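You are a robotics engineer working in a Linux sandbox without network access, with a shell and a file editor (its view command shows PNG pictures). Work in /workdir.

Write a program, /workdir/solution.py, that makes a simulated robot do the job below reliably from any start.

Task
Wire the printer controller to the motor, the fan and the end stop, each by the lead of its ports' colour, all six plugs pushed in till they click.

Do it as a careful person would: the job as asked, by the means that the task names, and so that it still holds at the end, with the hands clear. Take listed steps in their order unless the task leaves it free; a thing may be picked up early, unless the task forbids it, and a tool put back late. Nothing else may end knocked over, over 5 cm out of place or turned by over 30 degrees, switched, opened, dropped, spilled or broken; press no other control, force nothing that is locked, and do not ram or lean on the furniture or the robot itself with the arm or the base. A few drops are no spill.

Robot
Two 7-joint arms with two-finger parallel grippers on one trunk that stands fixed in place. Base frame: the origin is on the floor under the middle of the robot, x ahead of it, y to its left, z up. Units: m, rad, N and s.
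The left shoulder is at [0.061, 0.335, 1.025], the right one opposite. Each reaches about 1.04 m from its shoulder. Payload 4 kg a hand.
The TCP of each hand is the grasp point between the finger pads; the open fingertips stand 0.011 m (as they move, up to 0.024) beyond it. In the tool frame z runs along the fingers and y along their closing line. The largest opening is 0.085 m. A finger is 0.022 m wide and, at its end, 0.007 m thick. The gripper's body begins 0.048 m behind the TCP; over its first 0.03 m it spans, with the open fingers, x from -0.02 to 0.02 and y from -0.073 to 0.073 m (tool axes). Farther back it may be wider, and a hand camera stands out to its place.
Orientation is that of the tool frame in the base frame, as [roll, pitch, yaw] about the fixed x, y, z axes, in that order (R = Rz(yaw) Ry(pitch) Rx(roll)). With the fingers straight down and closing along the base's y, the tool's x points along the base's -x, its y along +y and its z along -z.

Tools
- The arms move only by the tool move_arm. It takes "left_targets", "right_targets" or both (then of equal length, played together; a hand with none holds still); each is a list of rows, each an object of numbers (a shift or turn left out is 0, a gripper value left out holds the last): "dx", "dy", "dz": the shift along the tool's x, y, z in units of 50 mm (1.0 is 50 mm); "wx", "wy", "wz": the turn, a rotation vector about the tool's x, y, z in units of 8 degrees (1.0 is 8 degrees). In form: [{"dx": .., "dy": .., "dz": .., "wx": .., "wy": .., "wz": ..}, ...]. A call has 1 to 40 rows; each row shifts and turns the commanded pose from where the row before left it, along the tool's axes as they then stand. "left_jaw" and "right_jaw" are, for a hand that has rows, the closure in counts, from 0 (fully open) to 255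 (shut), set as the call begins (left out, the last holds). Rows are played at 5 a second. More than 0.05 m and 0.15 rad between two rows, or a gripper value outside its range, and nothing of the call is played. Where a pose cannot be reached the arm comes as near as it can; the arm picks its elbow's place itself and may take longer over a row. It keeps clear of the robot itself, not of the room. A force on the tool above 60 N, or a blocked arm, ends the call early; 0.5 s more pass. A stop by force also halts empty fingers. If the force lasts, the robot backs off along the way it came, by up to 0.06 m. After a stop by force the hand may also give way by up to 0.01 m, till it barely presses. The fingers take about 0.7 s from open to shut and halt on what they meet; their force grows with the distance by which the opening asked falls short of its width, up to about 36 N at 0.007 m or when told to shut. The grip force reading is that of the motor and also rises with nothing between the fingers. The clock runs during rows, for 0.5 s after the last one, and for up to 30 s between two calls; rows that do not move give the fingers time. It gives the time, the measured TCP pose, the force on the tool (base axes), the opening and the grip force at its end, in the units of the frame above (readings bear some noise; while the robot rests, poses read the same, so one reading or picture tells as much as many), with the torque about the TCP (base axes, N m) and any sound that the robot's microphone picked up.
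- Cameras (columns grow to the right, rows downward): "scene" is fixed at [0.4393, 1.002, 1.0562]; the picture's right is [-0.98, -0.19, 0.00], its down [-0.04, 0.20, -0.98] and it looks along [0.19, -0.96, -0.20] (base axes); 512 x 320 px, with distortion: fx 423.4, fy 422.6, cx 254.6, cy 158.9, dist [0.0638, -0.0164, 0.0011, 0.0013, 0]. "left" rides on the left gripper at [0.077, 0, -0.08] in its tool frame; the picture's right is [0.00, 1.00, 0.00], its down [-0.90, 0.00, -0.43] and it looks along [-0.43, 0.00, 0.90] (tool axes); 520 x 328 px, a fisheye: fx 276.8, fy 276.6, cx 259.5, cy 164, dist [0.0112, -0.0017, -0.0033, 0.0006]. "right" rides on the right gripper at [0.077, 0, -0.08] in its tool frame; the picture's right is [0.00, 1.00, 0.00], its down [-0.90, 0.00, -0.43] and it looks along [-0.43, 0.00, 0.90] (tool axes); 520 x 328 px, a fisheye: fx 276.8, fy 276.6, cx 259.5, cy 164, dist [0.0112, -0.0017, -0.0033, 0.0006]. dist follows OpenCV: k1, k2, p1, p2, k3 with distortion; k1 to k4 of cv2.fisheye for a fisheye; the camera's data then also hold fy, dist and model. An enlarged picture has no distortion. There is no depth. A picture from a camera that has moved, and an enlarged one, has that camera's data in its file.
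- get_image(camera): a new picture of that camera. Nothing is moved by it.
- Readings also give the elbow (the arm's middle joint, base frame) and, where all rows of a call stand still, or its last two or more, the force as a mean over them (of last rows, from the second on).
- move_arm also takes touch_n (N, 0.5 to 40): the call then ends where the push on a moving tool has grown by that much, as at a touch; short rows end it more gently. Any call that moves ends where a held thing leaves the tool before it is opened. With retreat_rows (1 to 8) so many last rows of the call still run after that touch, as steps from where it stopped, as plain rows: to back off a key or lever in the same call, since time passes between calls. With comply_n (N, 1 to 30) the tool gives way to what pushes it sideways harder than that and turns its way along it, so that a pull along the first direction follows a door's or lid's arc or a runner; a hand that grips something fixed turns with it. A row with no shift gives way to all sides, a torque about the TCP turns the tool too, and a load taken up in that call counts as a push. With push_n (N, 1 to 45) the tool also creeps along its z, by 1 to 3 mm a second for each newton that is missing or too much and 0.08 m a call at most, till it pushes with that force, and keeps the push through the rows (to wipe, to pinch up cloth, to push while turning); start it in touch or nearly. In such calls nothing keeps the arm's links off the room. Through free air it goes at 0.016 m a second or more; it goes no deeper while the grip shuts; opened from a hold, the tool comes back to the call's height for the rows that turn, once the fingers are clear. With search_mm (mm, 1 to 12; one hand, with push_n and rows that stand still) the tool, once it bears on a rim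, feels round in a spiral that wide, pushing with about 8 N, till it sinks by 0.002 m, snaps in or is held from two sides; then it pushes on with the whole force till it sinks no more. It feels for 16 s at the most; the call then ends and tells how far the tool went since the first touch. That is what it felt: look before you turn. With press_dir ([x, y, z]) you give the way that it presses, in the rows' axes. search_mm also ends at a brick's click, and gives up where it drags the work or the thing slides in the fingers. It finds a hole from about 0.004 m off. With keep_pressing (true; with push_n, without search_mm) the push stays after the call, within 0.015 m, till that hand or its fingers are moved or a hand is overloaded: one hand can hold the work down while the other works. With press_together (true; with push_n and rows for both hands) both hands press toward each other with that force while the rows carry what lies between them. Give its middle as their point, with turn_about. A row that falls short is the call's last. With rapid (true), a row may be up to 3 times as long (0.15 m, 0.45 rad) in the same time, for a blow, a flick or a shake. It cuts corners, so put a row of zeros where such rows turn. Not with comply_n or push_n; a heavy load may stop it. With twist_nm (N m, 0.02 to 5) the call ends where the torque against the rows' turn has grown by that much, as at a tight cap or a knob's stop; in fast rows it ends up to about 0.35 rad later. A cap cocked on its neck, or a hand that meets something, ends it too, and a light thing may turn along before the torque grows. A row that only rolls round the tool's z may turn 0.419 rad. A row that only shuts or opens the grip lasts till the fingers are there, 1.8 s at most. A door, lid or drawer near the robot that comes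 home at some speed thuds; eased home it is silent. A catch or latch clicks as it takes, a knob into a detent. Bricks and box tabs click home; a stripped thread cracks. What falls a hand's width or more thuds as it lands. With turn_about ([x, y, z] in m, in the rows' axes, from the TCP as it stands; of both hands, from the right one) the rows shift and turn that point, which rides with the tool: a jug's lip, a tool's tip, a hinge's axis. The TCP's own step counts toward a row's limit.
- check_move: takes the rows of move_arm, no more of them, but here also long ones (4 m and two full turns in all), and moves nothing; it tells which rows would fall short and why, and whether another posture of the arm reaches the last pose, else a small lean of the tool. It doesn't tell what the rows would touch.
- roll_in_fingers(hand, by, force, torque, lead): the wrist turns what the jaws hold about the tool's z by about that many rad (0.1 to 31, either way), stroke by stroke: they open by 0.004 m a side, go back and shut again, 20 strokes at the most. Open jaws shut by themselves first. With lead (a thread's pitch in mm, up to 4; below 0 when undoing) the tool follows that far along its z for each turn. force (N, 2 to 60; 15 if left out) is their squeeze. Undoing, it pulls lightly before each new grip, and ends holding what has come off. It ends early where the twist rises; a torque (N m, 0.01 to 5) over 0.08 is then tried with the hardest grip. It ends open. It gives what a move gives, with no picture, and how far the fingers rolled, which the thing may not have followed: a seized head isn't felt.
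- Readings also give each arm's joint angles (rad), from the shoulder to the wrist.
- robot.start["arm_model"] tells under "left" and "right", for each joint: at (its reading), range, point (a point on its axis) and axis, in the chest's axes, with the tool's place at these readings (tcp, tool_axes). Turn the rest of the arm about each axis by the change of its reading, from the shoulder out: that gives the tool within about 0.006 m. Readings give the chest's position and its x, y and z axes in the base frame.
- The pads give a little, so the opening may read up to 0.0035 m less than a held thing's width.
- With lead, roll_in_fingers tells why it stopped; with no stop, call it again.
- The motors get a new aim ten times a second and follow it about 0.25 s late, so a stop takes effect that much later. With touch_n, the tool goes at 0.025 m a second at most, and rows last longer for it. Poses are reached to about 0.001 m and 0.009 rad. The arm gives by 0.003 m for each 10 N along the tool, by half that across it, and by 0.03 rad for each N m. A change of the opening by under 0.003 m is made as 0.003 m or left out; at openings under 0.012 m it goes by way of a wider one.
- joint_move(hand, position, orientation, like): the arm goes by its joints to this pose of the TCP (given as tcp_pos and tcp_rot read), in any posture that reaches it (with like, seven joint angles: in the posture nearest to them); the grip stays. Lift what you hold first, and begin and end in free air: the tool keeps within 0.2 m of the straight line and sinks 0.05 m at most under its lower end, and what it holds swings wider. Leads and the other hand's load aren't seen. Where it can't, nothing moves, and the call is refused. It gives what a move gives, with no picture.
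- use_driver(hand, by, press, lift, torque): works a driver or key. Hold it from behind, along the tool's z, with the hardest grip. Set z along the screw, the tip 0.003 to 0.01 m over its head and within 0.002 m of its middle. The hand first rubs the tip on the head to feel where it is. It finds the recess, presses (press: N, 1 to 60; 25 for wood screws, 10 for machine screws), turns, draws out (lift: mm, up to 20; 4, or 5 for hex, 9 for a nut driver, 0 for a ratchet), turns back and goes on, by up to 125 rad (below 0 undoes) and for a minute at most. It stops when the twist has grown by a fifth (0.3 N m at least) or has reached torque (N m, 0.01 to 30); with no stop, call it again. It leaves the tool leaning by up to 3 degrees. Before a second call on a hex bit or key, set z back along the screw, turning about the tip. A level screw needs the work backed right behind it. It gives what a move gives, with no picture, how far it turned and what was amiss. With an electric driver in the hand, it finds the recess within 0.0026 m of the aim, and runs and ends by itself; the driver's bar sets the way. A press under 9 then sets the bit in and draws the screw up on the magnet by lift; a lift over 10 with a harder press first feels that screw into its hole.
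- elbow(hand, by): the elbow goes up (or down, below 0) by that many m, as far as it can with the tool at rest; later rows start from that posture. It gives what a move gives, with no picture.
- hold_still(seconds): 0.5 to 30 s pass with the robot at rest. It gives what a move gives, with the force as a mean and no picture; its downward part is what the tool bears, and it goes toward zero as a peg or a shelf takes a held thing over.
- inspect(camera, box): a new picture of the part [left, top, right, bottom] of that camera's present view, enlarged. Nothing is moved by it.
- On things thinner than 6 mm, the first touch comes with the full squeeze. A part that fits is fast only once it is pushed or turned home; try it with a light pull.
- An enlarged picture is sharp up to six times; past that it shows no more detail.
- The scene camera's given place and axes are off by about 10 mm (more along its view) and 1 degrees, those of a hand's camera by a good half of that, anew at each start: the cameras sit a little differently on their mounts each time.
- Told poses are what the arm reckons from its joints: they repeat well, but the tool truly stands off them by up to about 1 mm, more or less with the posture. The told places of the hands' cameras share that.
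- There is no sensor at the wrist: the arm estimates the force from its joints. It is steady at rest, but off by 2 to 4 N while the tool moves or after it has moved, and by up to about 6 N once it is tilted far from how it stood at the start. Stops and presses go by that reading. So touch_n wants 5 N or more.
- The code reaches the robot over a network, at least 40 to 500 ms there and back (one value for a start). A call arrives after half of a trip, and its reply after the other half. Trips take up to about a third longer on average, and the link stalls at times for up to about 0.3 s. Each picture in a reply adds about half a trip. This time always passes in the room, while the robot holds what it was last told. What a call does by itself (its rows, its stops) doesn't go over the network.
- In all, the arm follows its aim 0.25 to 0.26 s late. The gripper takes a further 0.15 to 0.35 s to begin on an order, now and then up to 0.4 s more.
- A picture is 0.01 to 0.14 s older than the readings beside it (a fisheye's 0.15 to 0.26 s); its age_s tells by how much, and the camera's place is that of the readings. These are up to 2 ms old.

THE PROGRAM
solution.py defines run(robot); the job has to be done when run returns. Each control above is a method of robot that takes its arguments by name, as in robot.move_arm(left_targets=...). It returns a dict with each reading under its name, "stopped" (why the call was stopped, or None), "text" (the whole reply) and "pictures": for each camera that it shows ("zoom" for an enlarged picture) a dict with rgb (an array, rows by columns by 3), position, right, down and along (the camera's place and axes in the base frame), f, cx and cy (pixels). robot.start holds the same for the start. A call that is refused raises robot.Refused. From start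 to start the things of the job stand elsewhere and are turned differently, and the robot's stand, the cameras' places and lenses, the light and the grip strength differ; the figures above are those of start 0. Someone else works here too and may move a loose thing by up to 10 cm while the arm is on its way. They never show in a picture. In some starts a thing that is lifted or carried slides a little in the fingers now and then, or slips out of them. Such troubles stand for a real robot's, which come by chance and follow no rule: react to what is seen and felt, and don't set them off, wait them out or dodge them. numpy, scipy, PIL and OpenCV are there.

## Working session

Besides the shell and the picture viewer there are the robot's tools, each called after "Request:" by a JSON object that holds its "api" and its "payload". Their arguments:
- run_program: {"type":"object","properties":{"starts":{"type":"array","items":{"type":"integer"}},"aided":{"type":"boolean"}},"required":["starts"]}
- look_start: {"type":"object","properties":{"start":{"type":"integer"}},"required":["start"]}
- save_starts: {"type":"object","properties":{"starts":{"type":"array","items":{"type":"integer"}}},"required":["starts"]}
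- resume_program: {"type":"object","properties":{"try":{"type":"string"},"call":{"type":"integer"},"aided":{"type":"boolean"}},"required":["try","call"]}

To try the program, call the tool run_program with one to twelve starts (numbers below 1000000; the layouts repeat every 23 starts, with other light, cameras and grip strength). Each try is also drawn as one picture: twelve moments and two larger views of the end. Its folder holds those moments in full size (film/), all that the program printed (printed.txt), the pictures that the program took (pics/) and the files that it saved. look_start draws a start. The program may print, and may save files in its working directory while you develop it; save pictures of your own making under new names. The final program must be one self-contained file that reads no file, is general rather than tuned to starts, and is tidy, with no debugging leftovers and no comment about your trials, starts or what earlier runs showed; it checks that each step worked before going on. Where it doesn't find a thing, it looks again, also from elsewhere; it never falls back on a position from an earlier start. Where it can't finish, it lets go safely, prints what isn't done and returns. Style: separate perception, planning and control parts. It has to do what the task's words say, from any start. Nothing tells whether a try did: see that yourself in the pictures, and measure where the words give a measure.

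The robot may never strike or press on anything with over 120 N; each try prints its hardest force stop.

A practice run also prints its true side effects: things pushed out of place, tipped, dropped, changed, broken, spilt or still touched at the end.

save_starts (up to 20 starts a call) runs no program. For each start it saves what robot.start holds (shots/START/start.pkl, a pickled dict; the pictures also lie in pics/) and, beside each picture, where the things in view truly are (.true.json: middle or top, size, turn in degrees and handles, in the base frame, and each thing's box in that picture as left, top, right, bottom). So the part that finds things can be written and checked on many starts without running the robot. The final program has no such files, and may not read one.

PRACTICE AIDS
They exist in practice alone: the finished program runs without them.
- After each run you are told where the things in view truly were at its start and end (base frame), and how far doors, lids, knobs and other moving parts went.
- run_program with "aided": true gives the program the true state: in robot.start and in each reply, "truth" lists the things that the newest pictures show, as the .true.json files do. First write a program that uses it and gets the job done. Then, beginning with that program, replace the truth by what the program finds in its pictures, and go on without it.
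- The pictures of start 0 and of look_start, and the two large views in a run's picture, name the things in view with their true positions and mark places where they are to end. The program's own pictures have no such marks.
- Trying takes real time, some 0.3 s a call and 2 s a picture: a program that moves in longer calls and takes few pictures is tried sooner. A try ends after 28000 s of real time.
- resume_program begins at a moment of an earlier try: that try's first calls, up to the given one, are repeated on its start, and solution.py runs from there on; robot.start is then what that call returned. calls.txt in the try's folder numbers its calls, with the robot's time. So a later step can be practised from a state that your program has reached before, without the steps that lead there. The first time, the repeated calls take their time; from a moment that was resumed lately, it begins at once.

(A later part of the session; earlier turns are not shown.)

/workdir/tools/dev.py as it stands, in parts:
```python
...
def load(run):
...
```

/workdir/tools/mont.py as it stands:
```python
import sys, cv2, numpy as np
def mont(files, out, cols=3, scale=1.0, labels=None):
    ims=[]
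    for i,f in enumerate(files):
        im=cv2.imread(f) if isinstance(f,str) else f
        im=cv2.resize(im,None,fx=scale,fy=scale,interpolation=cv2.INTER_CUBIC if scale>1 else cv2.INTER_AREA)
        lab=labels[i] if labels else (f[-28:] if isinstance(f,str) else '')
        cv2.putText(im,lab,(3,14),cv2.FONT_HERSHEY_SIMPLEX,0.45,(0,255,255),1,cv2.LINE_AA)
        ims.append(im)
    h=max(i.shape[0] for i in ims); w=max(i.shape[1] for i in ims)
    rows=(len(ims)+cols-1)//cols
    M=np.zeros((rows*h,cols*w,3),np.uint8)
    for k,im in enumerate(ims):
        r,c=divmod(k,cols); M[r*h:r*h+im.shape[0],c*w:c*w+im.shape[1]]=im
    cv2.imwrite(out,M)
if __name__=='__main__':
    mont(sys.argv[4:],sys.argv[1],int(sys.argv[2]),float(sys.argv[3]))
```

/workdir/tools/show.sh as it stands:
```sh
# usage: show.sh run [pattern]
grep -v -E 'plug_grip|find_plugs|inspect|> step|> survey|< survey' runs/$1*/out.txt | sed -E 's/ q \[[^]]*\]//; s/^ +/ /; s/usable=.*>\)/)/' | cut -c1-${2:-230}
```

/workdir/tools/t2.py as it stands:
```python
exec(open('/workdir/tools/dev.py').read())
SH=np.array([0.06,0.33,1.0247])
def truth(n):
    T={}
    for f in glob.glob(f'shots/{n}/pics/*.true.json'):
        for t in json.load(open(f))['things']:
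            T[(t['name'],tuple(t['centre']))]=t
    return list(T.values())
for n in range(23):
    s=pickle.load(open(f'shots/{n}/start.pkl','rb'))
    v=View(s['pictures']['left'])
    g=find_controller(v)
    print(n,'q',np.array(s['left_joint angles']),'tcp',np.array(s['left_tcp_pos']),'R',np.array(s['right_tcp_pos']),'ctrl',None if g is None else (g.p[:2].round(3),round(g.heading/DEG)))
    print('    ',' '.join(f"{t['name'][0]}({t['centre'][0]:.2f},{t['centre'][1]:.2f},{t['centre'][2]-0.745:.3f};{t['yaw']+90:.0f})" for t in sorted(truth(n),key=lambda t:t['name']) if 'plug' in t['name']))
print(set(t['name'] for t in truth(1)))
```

View /workdir/runs/011_start1/film.png

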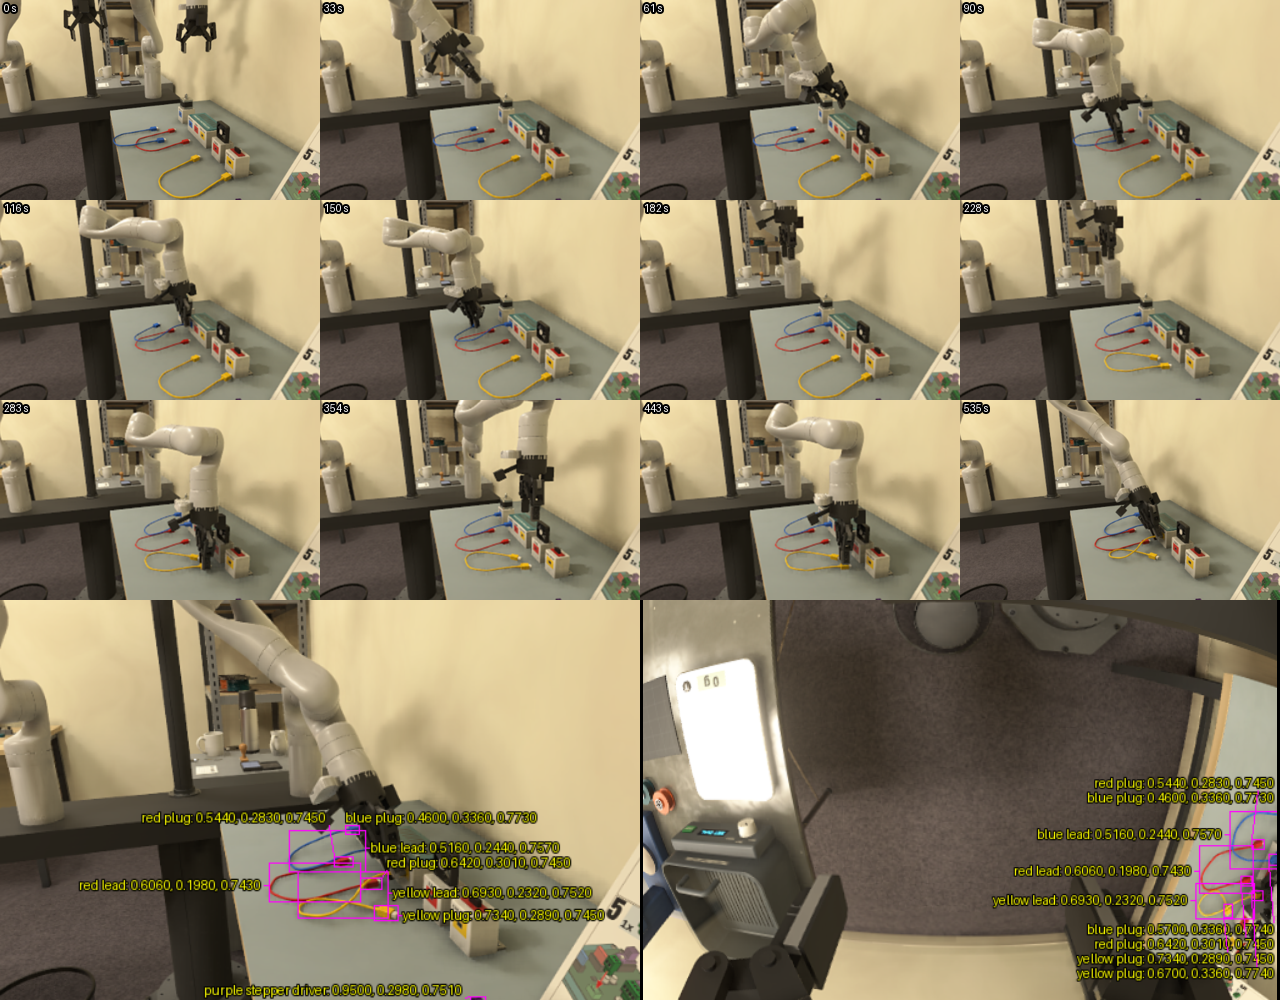

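```bash
cd /workdir && cat > tools/brief.sh <<'EOF'
# usage: brief.sh run  -- one line per decision
grep -E '= next_plug|> pick|< pick|! |< push_home|> transfer|> tug|> lay_down|heard|REFUSED|< check_hold|< look_in_hand|> reseat|< verify|Error' runs/$1*/out.txt | sed -E 's/ q \[[^]]*\]//; s/^ +//; s/Plug\(/(/g; s/ +/ /g; s/Grip\(Style//; s/745\.[0-9]+\] \[ ?-?0\. -?0\.//g' | cut -c1-${2:-170}
EOF
sh tools/brief.sh 011_start4; echo; sh tools/brief.sh 011_start9; python3 tools/t2.py 2>/dev/null | cut -c1-220 | head -30
```

```text
= next_plug() -> [(blue <[682.05 442.23  -30.]> s=1.00), motor/blue] 0.7s
> pick( (blue <[683.87 440.57  -30.8]> s=1.00) (back 16.5 lean 12 roll 0 gap 5.0 h 1 sq True) cost 0.00 stretch 0.574 <[665.81 451.33 767.2 ] [180. 12. 149.2]>) )
< look_in_hand (blue <[-16.03 0.22 25.03] [-180. -12.3 -180. ]> s=1.00)
< pick [<[-16.03 0.22 25.03] [-180. -12.3 -180. ]>, True]
< look_in_hand (blue <[-16.24 -0.37 25.18] [-180. -12.3 -179.9]> s=1.00)
< check_hold <[-16.08 -0.38 25. ] [-180. -12.3 -180. ]>
#49 t103 move 21 {'touch_n': 21} <[727.9 439.9 795.7] [179.7 11.6 180. ]> F [-2.5, 0.7, -0.8] o 17.9 heard: snap stopped in row 19 (left hand): the force on the tool chan
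< push_home True
= next_plug() -> [(blue <[634.57 343.36  -40.]> s=1.00), controller/blue] 0.8s
> pick( (blue <[635.87 343.27  -37.2]> s=0.99) (back 19.0 lean 12 roll 0 gap 2.5 h 1 sq True) cost 0.38 stretch 0.512 <[617.14 357.5 767.2 ] [180. 12. 142.8]>) )
< look_in_hand (blue <[-18.68 -0.11 25.75] [-180. -12.1 -180. ]> s=1.00)
< pick [<[-18.68 -0.11 25.75] [-180. -12.1 -180. ]>, True]
< look_in_hand (blue <[-19. -0.17 26.11] [-179.9 -12.2 -179.9]> s=1.00)
< check_hold <[-18.69 -0.18 25.75] [-180. -12.1 -180. ]>
#72 t154 move 19 {'touch_n': 30} <[726. 329.9 796. ] [-179.7 10.3 -179.7]> F [-3.4, 1.4, 2.1] o 17.9 heard: snap stopped in row 16 (left hand): the force on the tool chan
< push_home True
= next_plug() -> [(red <[688.42 222.8  -5.]> s=1.00), fan/red] 0.9s
> pick( (red <[689.51 223.01  -2.3]> s=0.97) (back 16.5 lean 12 roll 0 gap 5.0 h 1 sq True) cost 0.00 stretch 0.556 <[668.51 223.86 767.2 ] [-180. 12. 177.7]>) )
< look_in_hand (red <[-15.6 -0.1 25.22] [180. -11.9 180. ]> s=0.70)
< pick [<[-15.6 -0.1 25.22] [180. -11.9 180. ]>, True]
< look_in_hand (red <[-15.18 -0.26 25.1 ] [-180. -14. -180.]> s=1.00)
< check_hold <[-15.42 -0.26 25.38] [180. -11.9 180. ]>
#95 t205 move 19 {'touch_n': 30} <[729. 139.4 796.6] [ 179.6 10.1 -179.5]> F [-4.0, 0.9, 1.7] o 13.1 heard: snap stopped in row 16 (left hand): the force on the tool chan
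< push_home True
= next_plug() -> [(red <[694.34 329.12  35.]> s=1.00), controller/red] 1.1s
> pick( (red <[696. 327.57  35.1]> s=0.86) (back 25.0 lean 0 roll 0 gap 3.0 h 5 sq False) cost 3.22 stretch 0.618 <[675.54 313.2 769.44] [ 180. -0. -144.9]>) )
< pick [<[-24.71 0.4 23.88] [-179.9 -0.3 -180. ]>, False]
> lay_down( <[-24.71 0.4 23.88] [-179.9 -0.3 -180. ]> <[708.87 236.95  25.4]> )
= next_plug() -> [(red <[706.74 236.65  20.]> s=1.00), controller/red] 0.8s
> pick( (red <[708.98 235.13  18.2]> s=0.99) (back 16.5 lean 12 roll 0 gap 5.0 h 1 sq True) cost 0.00 stretch 0.582 <[689.01 228.57 767.2 ] [ 180. 12. -161.8]>) )
< look_in_hand (red <[-16.43 -0.29 25.06] [-180. -12.1 -180. ]> s=1.00)
< pick [<[-16.43 -0.29 25.06] [-180. -12.1 -180. ]>, True]
< look_in_hand (red <[-16.26 -0.02 24.86] [180. -12.4 180. ]> s=0.98)
< check_hold <[-16.42 -0.01 25.06] [-180. -12.1 -180. ]>
#133 t291 move 21 {'touch_n': 21} <[728. 279.8 796.1] [ 179.9 10.9 -180. ]> F [0.5, 1.0, -0.6] o 12.8 heard: snap stopped in row 20 (left hand): the force on the tool cha
< push_home True
= next_plug() -> [(yellow <[690.65 280.09  35.]> s=1.00), controller/yellow] 0.8s
> pick( (yellow <[691.69 279.7  36.4]> s=0.79) (back -2.0 lean 0 roll 0 gap 3.0 h 5 sq False) cost 2.87 stretch 0.637 <[693.3 280.88 769.44] [ 180. -0. -143.6]>) )
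< pick [<[ 1.83 0.11 23.66] [179.7 -0. 179.8]>, False]
> lay_down( <[ 1.83 0.11 23.66] [179.7 -0. 179.8]> <[708.87 236.95  0.4]> )
= next_plug() -> [(yellow <[702.81 240.8  5.]> s=1.00), controller/yellow] 0.6s
> pick( (yellow <[705.1 239.95  6.]> s=0.83) (back 16.5 lean 12 roll 0 gap 5.0 h 1 sq True) cost 0.00 stretch 0.571 <[684.19 237.78 767.2 ] [ 180. 12. -174.]>) )
< look_in_hand (yellow <[-16.44 -0.03 25.22] [180. -12. 180.]> s=0.48)
< pick [<[-16.44 -0.03 25.22] [180. -12. 180.]>, True]
< look_in_hand (yellow <[-16.46 -0.02 25.46] [179.9 -12.1 179.9]> s=0.89)
< check_hold <[-16.33 -0.02 25.31] [180. -12. 180.]>
#172 t376 move 19 {'touch_n': 30} <[727.9 229.7 796.2] [-179.8 9.9 -179.7]> F [-29.5, 2.1, 6.7] o 15.7 heard: snap
< push_home True
= next_plug() -> [(yellow <[757.73 191.71  30.]> s=1.00), end stop/yellow] 0.5s
> tug( (yellow <[756.9 190.86  31.4]> s=1.00) )
! lower_onto Setback('the fingers came down on something')
! tug Setback('the fingers came down on something')
! step Setback('the fingers came down on something')
= next_plug() -> [(yellow <[756.73 190.7  30.]> s=1.00), end stop/yellow] 0.5s
> tug( (yellow <[756.93 190.67  31.7]> s=1.00) )
= next_plug() -> [(yellow <[679.15 108.74  -5.]> s=1.00), end stop/yellow] 0.1s
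> pick( (yellow <[680.89 108.28  -4.7]> s=1.00) (back 16.5 lean 12 roll 0 gap 5.0 h 1 sq True) cost 0.00 stretch 0.579 <[659.95 110. 767.2 ] [180. 12. 175.3]>) )
< look_in_hand (yellow <[-16.7 0.34 24.91] [180. -12.1 180. ]> s=1.00)
< pick [<[-16.7 0.34 24.91] [180. -12.1 180. ]>, True]
< look_in_hand (yellow <[-16.67 0.02 25.29] [179.9 -12.2 179.9]> s=1.00)
< check_hold <[-16.5 0.01 25.09] [180. -12.1 180. ]>
#220 t480 move 20 {'touch_n': 21} <[727.2 64.6 795.4] [179.8 11.4 179.9]> F [0.2, 0.9, -1.4] o 15.7 heard: snap stopped in row 18 (left hand): the force on the tool chang
< push_home True

= next_plug() -> [(red <[609.08 220.36 746.55] [ 0. 0. 75.]> s=1.00), controller/red] 0.5s
> pick( (red <[608.69 222.32 746.55] [ 0. -0. 75.2]> s=0.99) (back 16.5 lean 12 roll 0 gap 5.0 h 1 sq True) cost 0.00 stretch 0.562 <[603.32 202. 767.81] [ 180. 12. -104.
< look_in_hand (red <[-17.37 0.82 25.75] [180. -11.8 180. ]> s=1.00)
< pick [<[-17.37 0.82 25.75] [180. -11.8 180. ]>, True]
< look_in_hand (red <[-17.17 0.26 25.27] [179.9 -12.2 180. ]> s=1.00)
< check_hold <[-17.49 0.26 25.65] [180. -11.8 180. ]>
#49 t100 move 21 {'touch_n': 21} <[619.7 226.1 797.1] [-179.9 10.9 -90.6]> F [1.9, -13.8, -0.7] o 12.8 heard: snap
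< push_home True
> transfer( controller/red fan/red )
REFUSED move_arm 45 is not a number from 0.5 to 40
! transfer Refused('45 is not a number from 0.5 to 40')
! step Refused('45 is not a number from 0.5 to 40')
! wire Refused('45 is not a number from 0.5 to 40')
0 q [ 0.18  0.37  0.78  1.49 -0.26  1.4  -2.53] tcp [0.47 0.48 1.05] R [0.38 0.02 1.03] ctrl None
     b(0.73,0.47,0.000;27) b(0.78,0.38,0.000;27) r(0.71,0.28,0.000;1) r(0.71,0.18,0.000;1) y(0.58,0.24,0.001;-11) y(0.56,0.13,0.000;-11)
1 q [ 0.67  0.56  1.37  1.59 -0.55  1.45 -2.4 ] tcp [0.48 0.4  1.03] R [0.38 0.02 1.08] ctrl (array([0.62, 0.35]), 90)
     b(0.51,0.23,0.000;91) b(0.61,0.23,0.001;91) r(0.54,0.28,0.000;100) r(0.64,0.30,0.000;100) y(0.75,0.29,0.000;111) y(0.85,0.33,0.000;111)
2 q [ 0.68  0.39  1.17  1.53 -0.36  1.46 -2.63] tcp [0.47 0.38 1.07] R [ 0.37 -0.04  1.05] ctrl (array([0.74, 0.29]), -1)
     b(0.72,0.52,0.000;-8) b(0.71,0.42,0.000;-8) r(0.70,0.35,0.000;-7) r(0.69,0.25,0.000;-7) y(0.67,0.11,0.000;-17) y(0.64,0.00,0.000;-17)
3 q [-0.06  0.31  0.54  1.31 -0.16  1.56 -2.56] tcp [0.46 0.51 1.11] R [0.38 0.03 1.05] ctrl (array([0.61, 0.35]), 89)
     b(0.40,0.29,0.000;61) b(0.49,0.24,0.001;63) r(0.49,0.32,0.000;66) r(0.58,0.28,0.000;66) y(0.65,0.24,0.000;85) y(0.76,0.23,0.000;85)
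4 q [ 0.23  0.12  0.58  1.55 -0.07  1.5  -2.79] tcp [0.41 0.43 1.11] R [0.38 0.02 1.01] ctrl (array([0.75, 0.3 ]), -4)
     b(0.67,0.45,0.000;-31) b(0.62,0.36,0.000;-31) r(0.68,0.32,0.000;-3) r(0.68,0.22,0.001;-3) y(0.68,0.27,0.000;36) y(0.75,0.18,0.000;36)
5 q [-2.16 -0.34 -1.57  1.56 -0.34  1.58 -2.55] tcp [0.4  0.37 1.11] R [ 0.45 -0.09  1.08] ctrl (array([0.61, 0.25]), 90)
     b(0.41,0.28,0.000;76) b(0.51,0.26,0.000;76) r(0.59,0.22,0.000;76) r(0.69,0.19,0.000;76) y(0.63,0.16,0.000;98) y(0.73,0.16,0.000;101)
6 q [ 0.04  0.59  0.83  1.28 -0.43  1.45 -2.39] tcp [0.53 0.54 1.02] R [ 0.37 -0.04  1.08] ctrl None
     b(0.56,0.34,0.000;21) b(0.60,0.25,0.001;21) r(0.70,0.26,0.000;12) r(0.72,0.17,0.000;11) y(0.72,0.13,0.000;-1) y(0.71,0.02,0.000;-1)
7 q [ 0.47  0.4   0.9   1.53 -0.32  1.36 -2.69] tcp [0.49 0.39 1.03] R [ 0.46 -0.04  1.  ] ctrl None
     b(0.66,0.47,0.000;30) b(0.71,0.38,0.000;30) r(0.65,0.35,0.000;-1) r(0.64,0.25,0.000;-1) y(0.62,0.10,0.000;33) y(0.68,0.01,0.000;33)
8 q [ 0.51  0.44  0.91  1.51 -0.35  1.36 -2.71] tcp [0.51 0.37 1.03] R [ 0.38 -0.02  1.08] ctrl (array([0.61, 0.3 ]), 89)
     b(0.55,0.16,0.000;98) b(0.65,0.18,0.000;98) r(0.54,0.25,0.000;87) r(0.64,0.24,0.001;87) y(0.73,0.26,0.000;100) y(0.84,0.27,0.000;100)
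9 q [ 0.46  0.36  0.9   1.48 -0.28  1.43 -2.7 ] tcp [0.48 0.4  1.06] R [ 0.37 -0.04  1.04] ctrl (array([0.61, 0.25]), 90)
     b(0.40,0.12,0.000;107) b(0.49,0.15,0.000;107) r(0.51,0.24,0.000;75) r(0.61,0.21,0.000;75) y(0.74,0.20,0.000;73) y(0.85,0.17,0.000;73)
10 q [ 0.04  0.26  0.53  1.46 -0.13  1.45 -2.65] tcp [0.45 0.47 1.08] R [ 0.38 -0.02  1.09] ctrl (array([0.62, 0.36]), 90)
     b(0.45,0.24,0.000;108) b(0.54,0.27,0.000;108) r(0.59,0.26,0.001;63) r(0.69,0.23,0.000;62) y(0.77,0.20,0.000;121) y(0.86,0.26,0.000;121)
11 q [ 0.08  0.39  0.63  1.5  -0.23  1.33 -2.57] tcp [0.48 0.48 1.03] R [ 0.38 -0.03  1.08] ctrl None
     b(0.69,0.49,0.000;-38) b(0.63,0.41,0.000;-38) r(0.68,0.28,0.000;28) r(0.73,0.19,0.000;28) y(0.70,0.11,0.000;-2) y(0.70,-0.00,0.000;-2)
12 q [ 0.46  0.5   1.22  1.36 -0.47  1.59 -2.44] tcp [0.49 0.45 1.09] R [0.38 0.   1.03] ctrl None
     b(0.64,0.45,0.001;36) b(0.72,0.36,0.000;30) r(0.69,0.40,0.000;3) r(0.69,0.30,0.000;4) y(0.70,0.14,0.000;14) y(0.73,0.04,0.000;14)
13 q [ 0.07  0.06  0.21  1.6  -0.01  1.49 -3.  ] tcp [0.4  0.37 1.11] R [ 0.46 -0.06  1.02] ctrl (array([0.61, 0.25]), 91)
     b(0.41,0.28,0.000;68) b(0.50,0.25,0.000;68) r(0.58,0.17,0.000;111) r(0.68,0.21,0.000;111) y(0.77,0.20,0.000;97) y(0.88,0.22,0.000;97)
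14 q [ 0.37  0.29  0.83  1.51 -0.22  1.44 -2.67] tcp [0.46 0.42 1.07] R [ 0.5  -0.51  1.06] ctrl None
     b(0.71,0.54,0.000;-11) b(0.69,0.44,0.000;-11) r(0.66,0.32,0.000;17) r(0.69,0.23,0.000;17) y(0.73,0.11,0.000;-21) y(0.69,0.01,0.000;-21)
```

View /workdir/runs/011_start4/film.png

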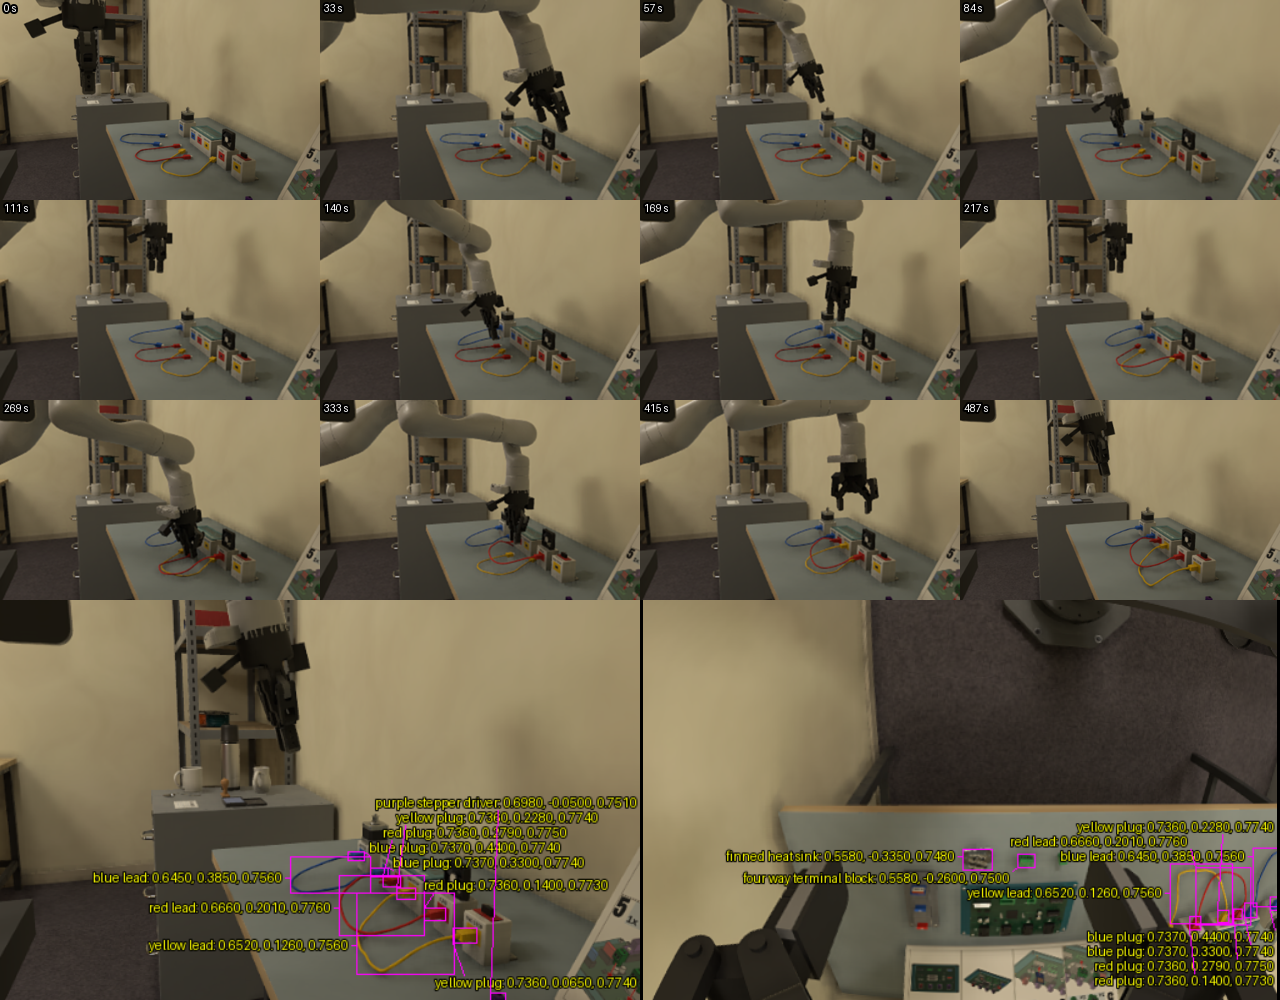

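```bash
cd /workdir && sh tools/show.sh 011_start4 215 | awk '/> tug/{f=1} f{print} /> pick/{if(f) exit}' | head -50; tail -25 runs/011_start4/printed.txt; ls runs/011_start4
```

```text
 > tug( Plug(yellow <[756.9  190.86 745.94] [-0.  -0.  31.4]> s=1.00) )
 = cable_grip() -> Grip(Style(back 0.0 lean 25 roll 0 gap 5.0 h 0 sq False) cost 4.58 stretch 0.592 <[707.57 160.14 766.84] [ 180.    25.  -145.9]>) 0.1s
 = free_spot() -> <[709.83  86.96 745.94] [0.  0.  0.4]> 0.2s
 > lower_onto( Grip(Style(back 0.0 lean 25 roll 0 gap 5.0 h 0 sq False) cost 4.58 stretch 0.592 <[707.57 160.14 766.84] [ 180.    25.  -145.9]>) )
 #182 t398 move 12 {'left_jaw': 204} <[693.2 151.4 802.6] [-180.    24.9 -146. ]> F [0.3, 0.6, -0.4] o 16.8
 #183 t400 move 10 {'touch_n': 8} <[699.4 153.5 789.8] [-179.7   24.7 -146.2]> F [-2.4, -0.1, 1.7] o 16.8 stopped in row 9 (left hand): the force on the tool changed by as much as was asked; the commanded pose now l
 ! lower_onto Setback('the fingers came down on something')
 ! tug Setback('the fingers came down on something')
 ! step Setback('the fingers came down on something')
 > let_go( 0.0168 )
 #184 t402 move 6 {'left_jaw': 174} <[699.9 153.3 789.4] [-179.7   24.6 -146.3]> F [-2.2, 0.8, -0.3] o 27.2
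 #185 t404 move 7  <[685.9 144.9 825. ] [-179.7   24.7 -146.2]> F [0.4, 0.9, -2.8] o 26.9
 #186 t408 move 12 {'left_jaw': 0} <[ 620.9  133.  1013.3] [ 179.6    0.  -179.6]> F [2.0, -0.1, 0.4] o 85.1
 #188 t411 move 13 {'left_jaw': 0} <[ 620.   374.3 1012.2] [-179.8   -0.1 -179.7]> F [0.6, 0.9, -0.8] o 85.1
 = next_plug() -> [Plug(yellow <[756.73 190.7  745.94] [ 0.  0. 30.]> s=1.00), end stop/yellow] 0.5s
 > look_closely( Plug(yellow <[756.73 190.7  745.94] [ 0.  0. 30.]> s=1.00) )
 #190 t415 move 13 {'left_jaw': 0} <[751.4 200.9 902.5] [-176.6    1.  -149.8]> F [0.2, -0.1, -1.3] o 85.1
 = fit_plug(V191 yellow <[753.22 190.51 745.94] [ 0.  0. 35.]> [3, 3, 0.0200, 0.0200, 0.0200, 8] ) -> Plug(yellow <[756.93 190.67 745.94] [-0.  -0.  31.7]> s=1.00) 0.0s
 < look_closely Plug(yellow <[756.93 190.67 745.94] [-0.  -0.  31.7]> s=1.00)
 > tug( Plug(yellow <[756.93 190.67 745.94] [-0.  -0.  31.7]> s=1.00) )
 = cable_grip() -> Grip(Style(back 0.0 lean 0 roll 0 gap 5.0 h 0 sq False) cost 5.56 stretch 0.626 <[650.71 128.99 764.44] [-180.     0.  -174.6]>) 0.1s
 = free_spot() -> <[709.83  86.96 745.94] [0.  0.  0.4]> 0.2s
 > lower_onto( Grip(Style(back 0.0 lean 0 roll 0 gap 5.0 h 0 sq False) cost 5.56 stretch 0.626 <[650.71 128.99 764.44] [-180.     0.  -174.6]>) )
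 #192 t420 move 10 {'left_jaw': 204} <[650.5 129.3 804.8] [-180.    -0.1 -174.7]> F [1.4, 0.4, -0.2] o 17.3
 #193 t422 move 10 {'touch_n': 8} <[650.7 128.6 782.4] [ 179.9   -0.1 -174.7]> F [2.2, -0.1, 1.1] o 17.3
 #194 t424 move 4 {'touch_n': 8} <[651.1 129.5 775.8] [-180.    -0.1 -174.7]> F [0.7, 0.4, 0.7] o 17.3
 #195 t425 move 6 {'touch_n': 6} <[650.5 128.3 766.9] [-180.    -0.1 -174.7]> F [1.2, 0.4, 0.3] o 17.3
 #196 t427 move 5 {'touch_n': 6} <[650.9 129.8 764.4] [-180.     0.2 -174.3]> F [0.1, 0.2, 1.2] o 17.3 stopped in row 4 (left hand): the force on the tool changed by as much as was asked; the commanded pose now lies
 #197 t429 move 6 {'left_jaw': 255} <[651.  129.7 764.5] [-179.9    0.2 -174.3]> F [0.8, -0.1, 0.8] o 3.2
 #198 t435 move 7 {'touch_n': 10} <[610.2  38.4 771.6] [ 179.3    0.8 -174.3]> F [2.3, 3.8, -1.6] o 3.2 stopped in row 6 (left hand): the force on the tool changed by as much as was asked; the commanded pose now lie
 > let_go( 0.0040 )
 #199 t437 move 6 {'left_jaw': 213} <[609.9  36.5 771.5] [ 179.7    0.6 -174.3]> F [2.0, 1.5, 0.1] o 14.4
 #200 t439 move 7  <[608.9  35.9 811.5] [ 179.7    0.6 -174.3]> F [2.4, 1.6, -0.5] o 14.4
 #201 t442 move 11 {'left_jaw': 0} <[ 621.   133.4 1013.2] [ 179.9   -0.2 -179.4]> F [1.3, 1.5, -1.0] o 85.1
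 #203 t445 move 13 {'left_jaw': 0} <[ 620.6  374.  1013.3] [ 180.    -0.1 -179.9]> F [2.2, 0.7, 0.2] o 85.1
 = next_plug() -> [Plug(yellow <[679.15 108.74 745.94] [ 0.  0. -5.]> s=1.00), end stop/yellow] 0.1s
 > look_closely( Plug(yellow <[679.15 108.74 745.94] [ 0.  0. -5.]> s=1.00) )
 #205 t449 move 15 {'left_jaw': 0} <[694.9 109.9 882.4] [-179.8   -2.7  175.2]> F [0.9, 0.0, 0.3] o 85.1
 = fit_plug(V206 yellow <[678.02 106.28 745.94] [  0.   0. -10.]> [3, 3, 0.0200, 0.0200, 0.0200, 8] ) -> Plug(yellow <[680.89 108.28 745.94] [ 0.  -0.  -4.7]> s=1.00) 0.0s
 < look_closely Plug(yellow <[680.89 108.28 745.94] [ 0.  -0.  -4.7]> s=1.00)
 > pick( Plug(yellow <[680.89 108.28 745.94] [ 0.  -0.  -4.7]> s=1.00) Grip(Style(back 16.5 lean 12 roll 0 gap 5.0 h 1 sq True) cost 0.00 stretch 0.579 <[659.95 110.   767.2 ] [180.   12.  175.3]>) )
Trying again: the fingers came down on something.
calls.txt
film
film.png
log.pkl
out.txt
pics
printed.txt
solution.py
```

```bash
cd /workdir && python3 - <<'EOF'
import json,glob
for s in (2,1):
    f=sorted(glob.glob(f'shots/{s}/pics/*scene*.true.json'))[0]
    d=json.load(open(f))
    things=d if isinstance(d,list) else d.get('things',d)
    for t in things:
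        print({k:v for k,v in t.items() if k not in('box',)}) if s==2 or 'lead' in t.get('name','') else None
EOF
cat tools/dev.py | head -40
```

```text
{'name': 'blue lead', 'centre': [0.622, 0.479, 0.743], 'corners': [[0.693, 0.42, 0.745], [0.706, 0.519, 0.745], [0.583, 0.522, 0.742], [0.573, 0.448, 0.742]], 'top_z': 0.745}
{'name': 'blue plug', 'centre': [0.722, 0.517, 0.745], 'size': [0.018, 0.011, 0.037], 'yaw': -98.0, 'tilt': 90, 'foot_top_z': [0.74, 0.751]}
{'name': 'blue plug', 'centre': [0.709, 0.417, 0.745], 'size': [0.018, 0.011, 0.037], 'yaw': -98.0, 'tilt': 90, 'foot_top_z': [0.74, 0.751]}
{'name': 'red lead', 'centre': [0.602, 0.312, 0.743], 'corners': [[0.673, 0.253, 0.745], [0.686, 0.352, 0.745], [0.571, 0.36, 0.742], [0.559, 0.278, 0.742]], 'top_z': 0.745}
{'name': 'red plug', 'centre': [0.702, 0.35, 0.745], 'size': [0.013, 0.011, 0.037], 'yaw': -97.0, 'tilt': 90, 'foot_top_z': [0.74, 0.751]}
{'name': 'red plug', 'centre': [0.69, 0.251, 0.745], 'size': [0.013, 0.011, 0.037], 'yaw': -97.0, 'tilt': 90, 'foot_top_z': [0.74, 0.751]}
{'name': 'yellow lead', 'centre': [0.566, 0.082, 0.743], 'corners': [[0.625, 0.006, 0.745], [0.657, 0.112, 0.745], [0.537, 0.132, 0.742], [0.511, 0.061, 0.742]], 'top_z': 0.746}
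{'name': 'yellow plug', 'centre': [0.673, 0.107, 0.745], 'size': [0.016, 0.011, 0.037], 'yaw': -107.0, 'tilt': 90, 'foot_top_z': [0.74, 0.751]}
{'name': 'yellow plug', 'centre': [0.641, 0.002, 0.745], 'size': [0.016, 0.011, 0.037], 'yaw': -107.0, 'tilt': 90, 'foot_top_z': [0.74, 0.751]}
{'name': 'two way terminal block', 'centre': [0.558, -0.2, 0.75], 'size': [0.012, 0.012, 0.021], 'yaw': -82.0, 'tilt': 0, 'foot_top_z': [0.74, 0.761]}
{'name': 'red stepper driver', 'centre': [0.638, -0.05, 0.751], 'size': [0.015, 0.02, 0.022], 'yaw': -94.0, 'tilt': 0, 'foot_top_z': [0.74, 0.762]}
{'name': 'purple stepper driver', 'centre': [0.638, -0.105, 0.751], 'size': [0.015, 0.02, 0.022], 'yaw': -78.0, 'tilt': 0, 'foot_top_z': [0.74, 0.762]}
{'name': 'four way terminal block', 'centre': [0.558, -0.26, 0.75], 'size': [0.022, 0.012, 0.021], 'yaw': -96.0, 'tilt': 0, 'foot_top_z': [0.74, 0.761]}
{'name': 'purple stepper driver', 'centre': [0.698, -0.05, 0.751], 'size': [0.015, 0.02, 0.022], 'yaw': -99.0, 'tilt': 0, 'foot_top_z': [0.74, 0.762]}
{'name': 'purple stepper driver', 'centre': [0.698, -0.105, 0.751], 'size': [0.015, 0.02, 0.022], 'yaw': -84.0, 'tilt': 0, 'foot_top_z': [0.74, 0.762]}
{'name': 'blue lead', 'centre': [0.558, 0.13, 0.744], 'corners': [[0.596, 0.086, 0.744], [0.607, 0.209, 0.746], [0.507, 0.208, 0.745], [0.522, 0.086, 0.742]], 'top_z': 0.746}
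{'name': 'red lead', 'centre': [0.609, 0.199, 0.743], 'corners': [[0.654, 0.167, 0.742], [0.645, 0.284, 0.745], [0.547, 0.267, 0.745], [0.573, 0.155, 0.742]], 'top_z': 0.745}
{'name': 'yellow lead', 'centre': [0.834, 0.221, 0.743], 'corners': [[0.886, 0.195, 0.742], [0.857, 0.314, 0.745], [0.754, 0.275, 0.745], [0.812, 0.167, 0.742]], 'top_z': 0.746}
import sys, glob, json, pickle, os
sys.path.insert(0,'/workdir/tools')
from mont import mont
exec(''.join(open(f).read() for f in sorted(glob.glob('/workdir/src/*.py'))))
np.set_printoptions(precision=2,suppress=True,linewidth=160)
def overlay(view,plug,reach=0.5e-3,zoom=1):
    im=np.ascontiguousarray(view.rgb[...,::-1].astype(np.uint8))
    pts,edge,n,clear=plug_edges(view,plug.colour,plug.pose,reach)
    for p,e,c in zip(view.project(plug.pose(pts)),edge,clear):
        cv2.circle(im,tuple((e*16).astype(int)),24,(0,255,0) if c else (255,0,255),-1,cv2.LINE_AA,4)
        cv2.circle(im,tuple((p*16).astype(int)),12,(0,0,0),-1,cv2.LINE_AA,4)
    return im
def fmt(pose): 
    v=pose.vector(); return f"{v[:3]*1000} {np.degrees(v[3:])}"
def load(run):
    d=glob.glob(f'/workdir/runs/{run}*')[0]; L={}
    for e in pickle.load(open(d+'/log.pkl','rb')):
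        e['view']=View(e['picture'],Pose.from_vector(e['mount'])); e['hand']=Pose.from_vector(e['tcp'])
        if e['row']:
            r=Row({k:Pose.from_vector(v) for k,v in e['row'][0].items()})
            for p,f in zip(r.ports,e['row'][1]): p.filled=f
            e['row']=r
        L[e['call']]=e
    return L
def bgr(view): return np.ascontiguousarray(view.rgb[...,::-1].astype(np.uint8))
def eul(pose): return f"{pose.p*1000} {Rotation.from_matrix(pose.R).as_euler('xyz',degrees=True)}"
```

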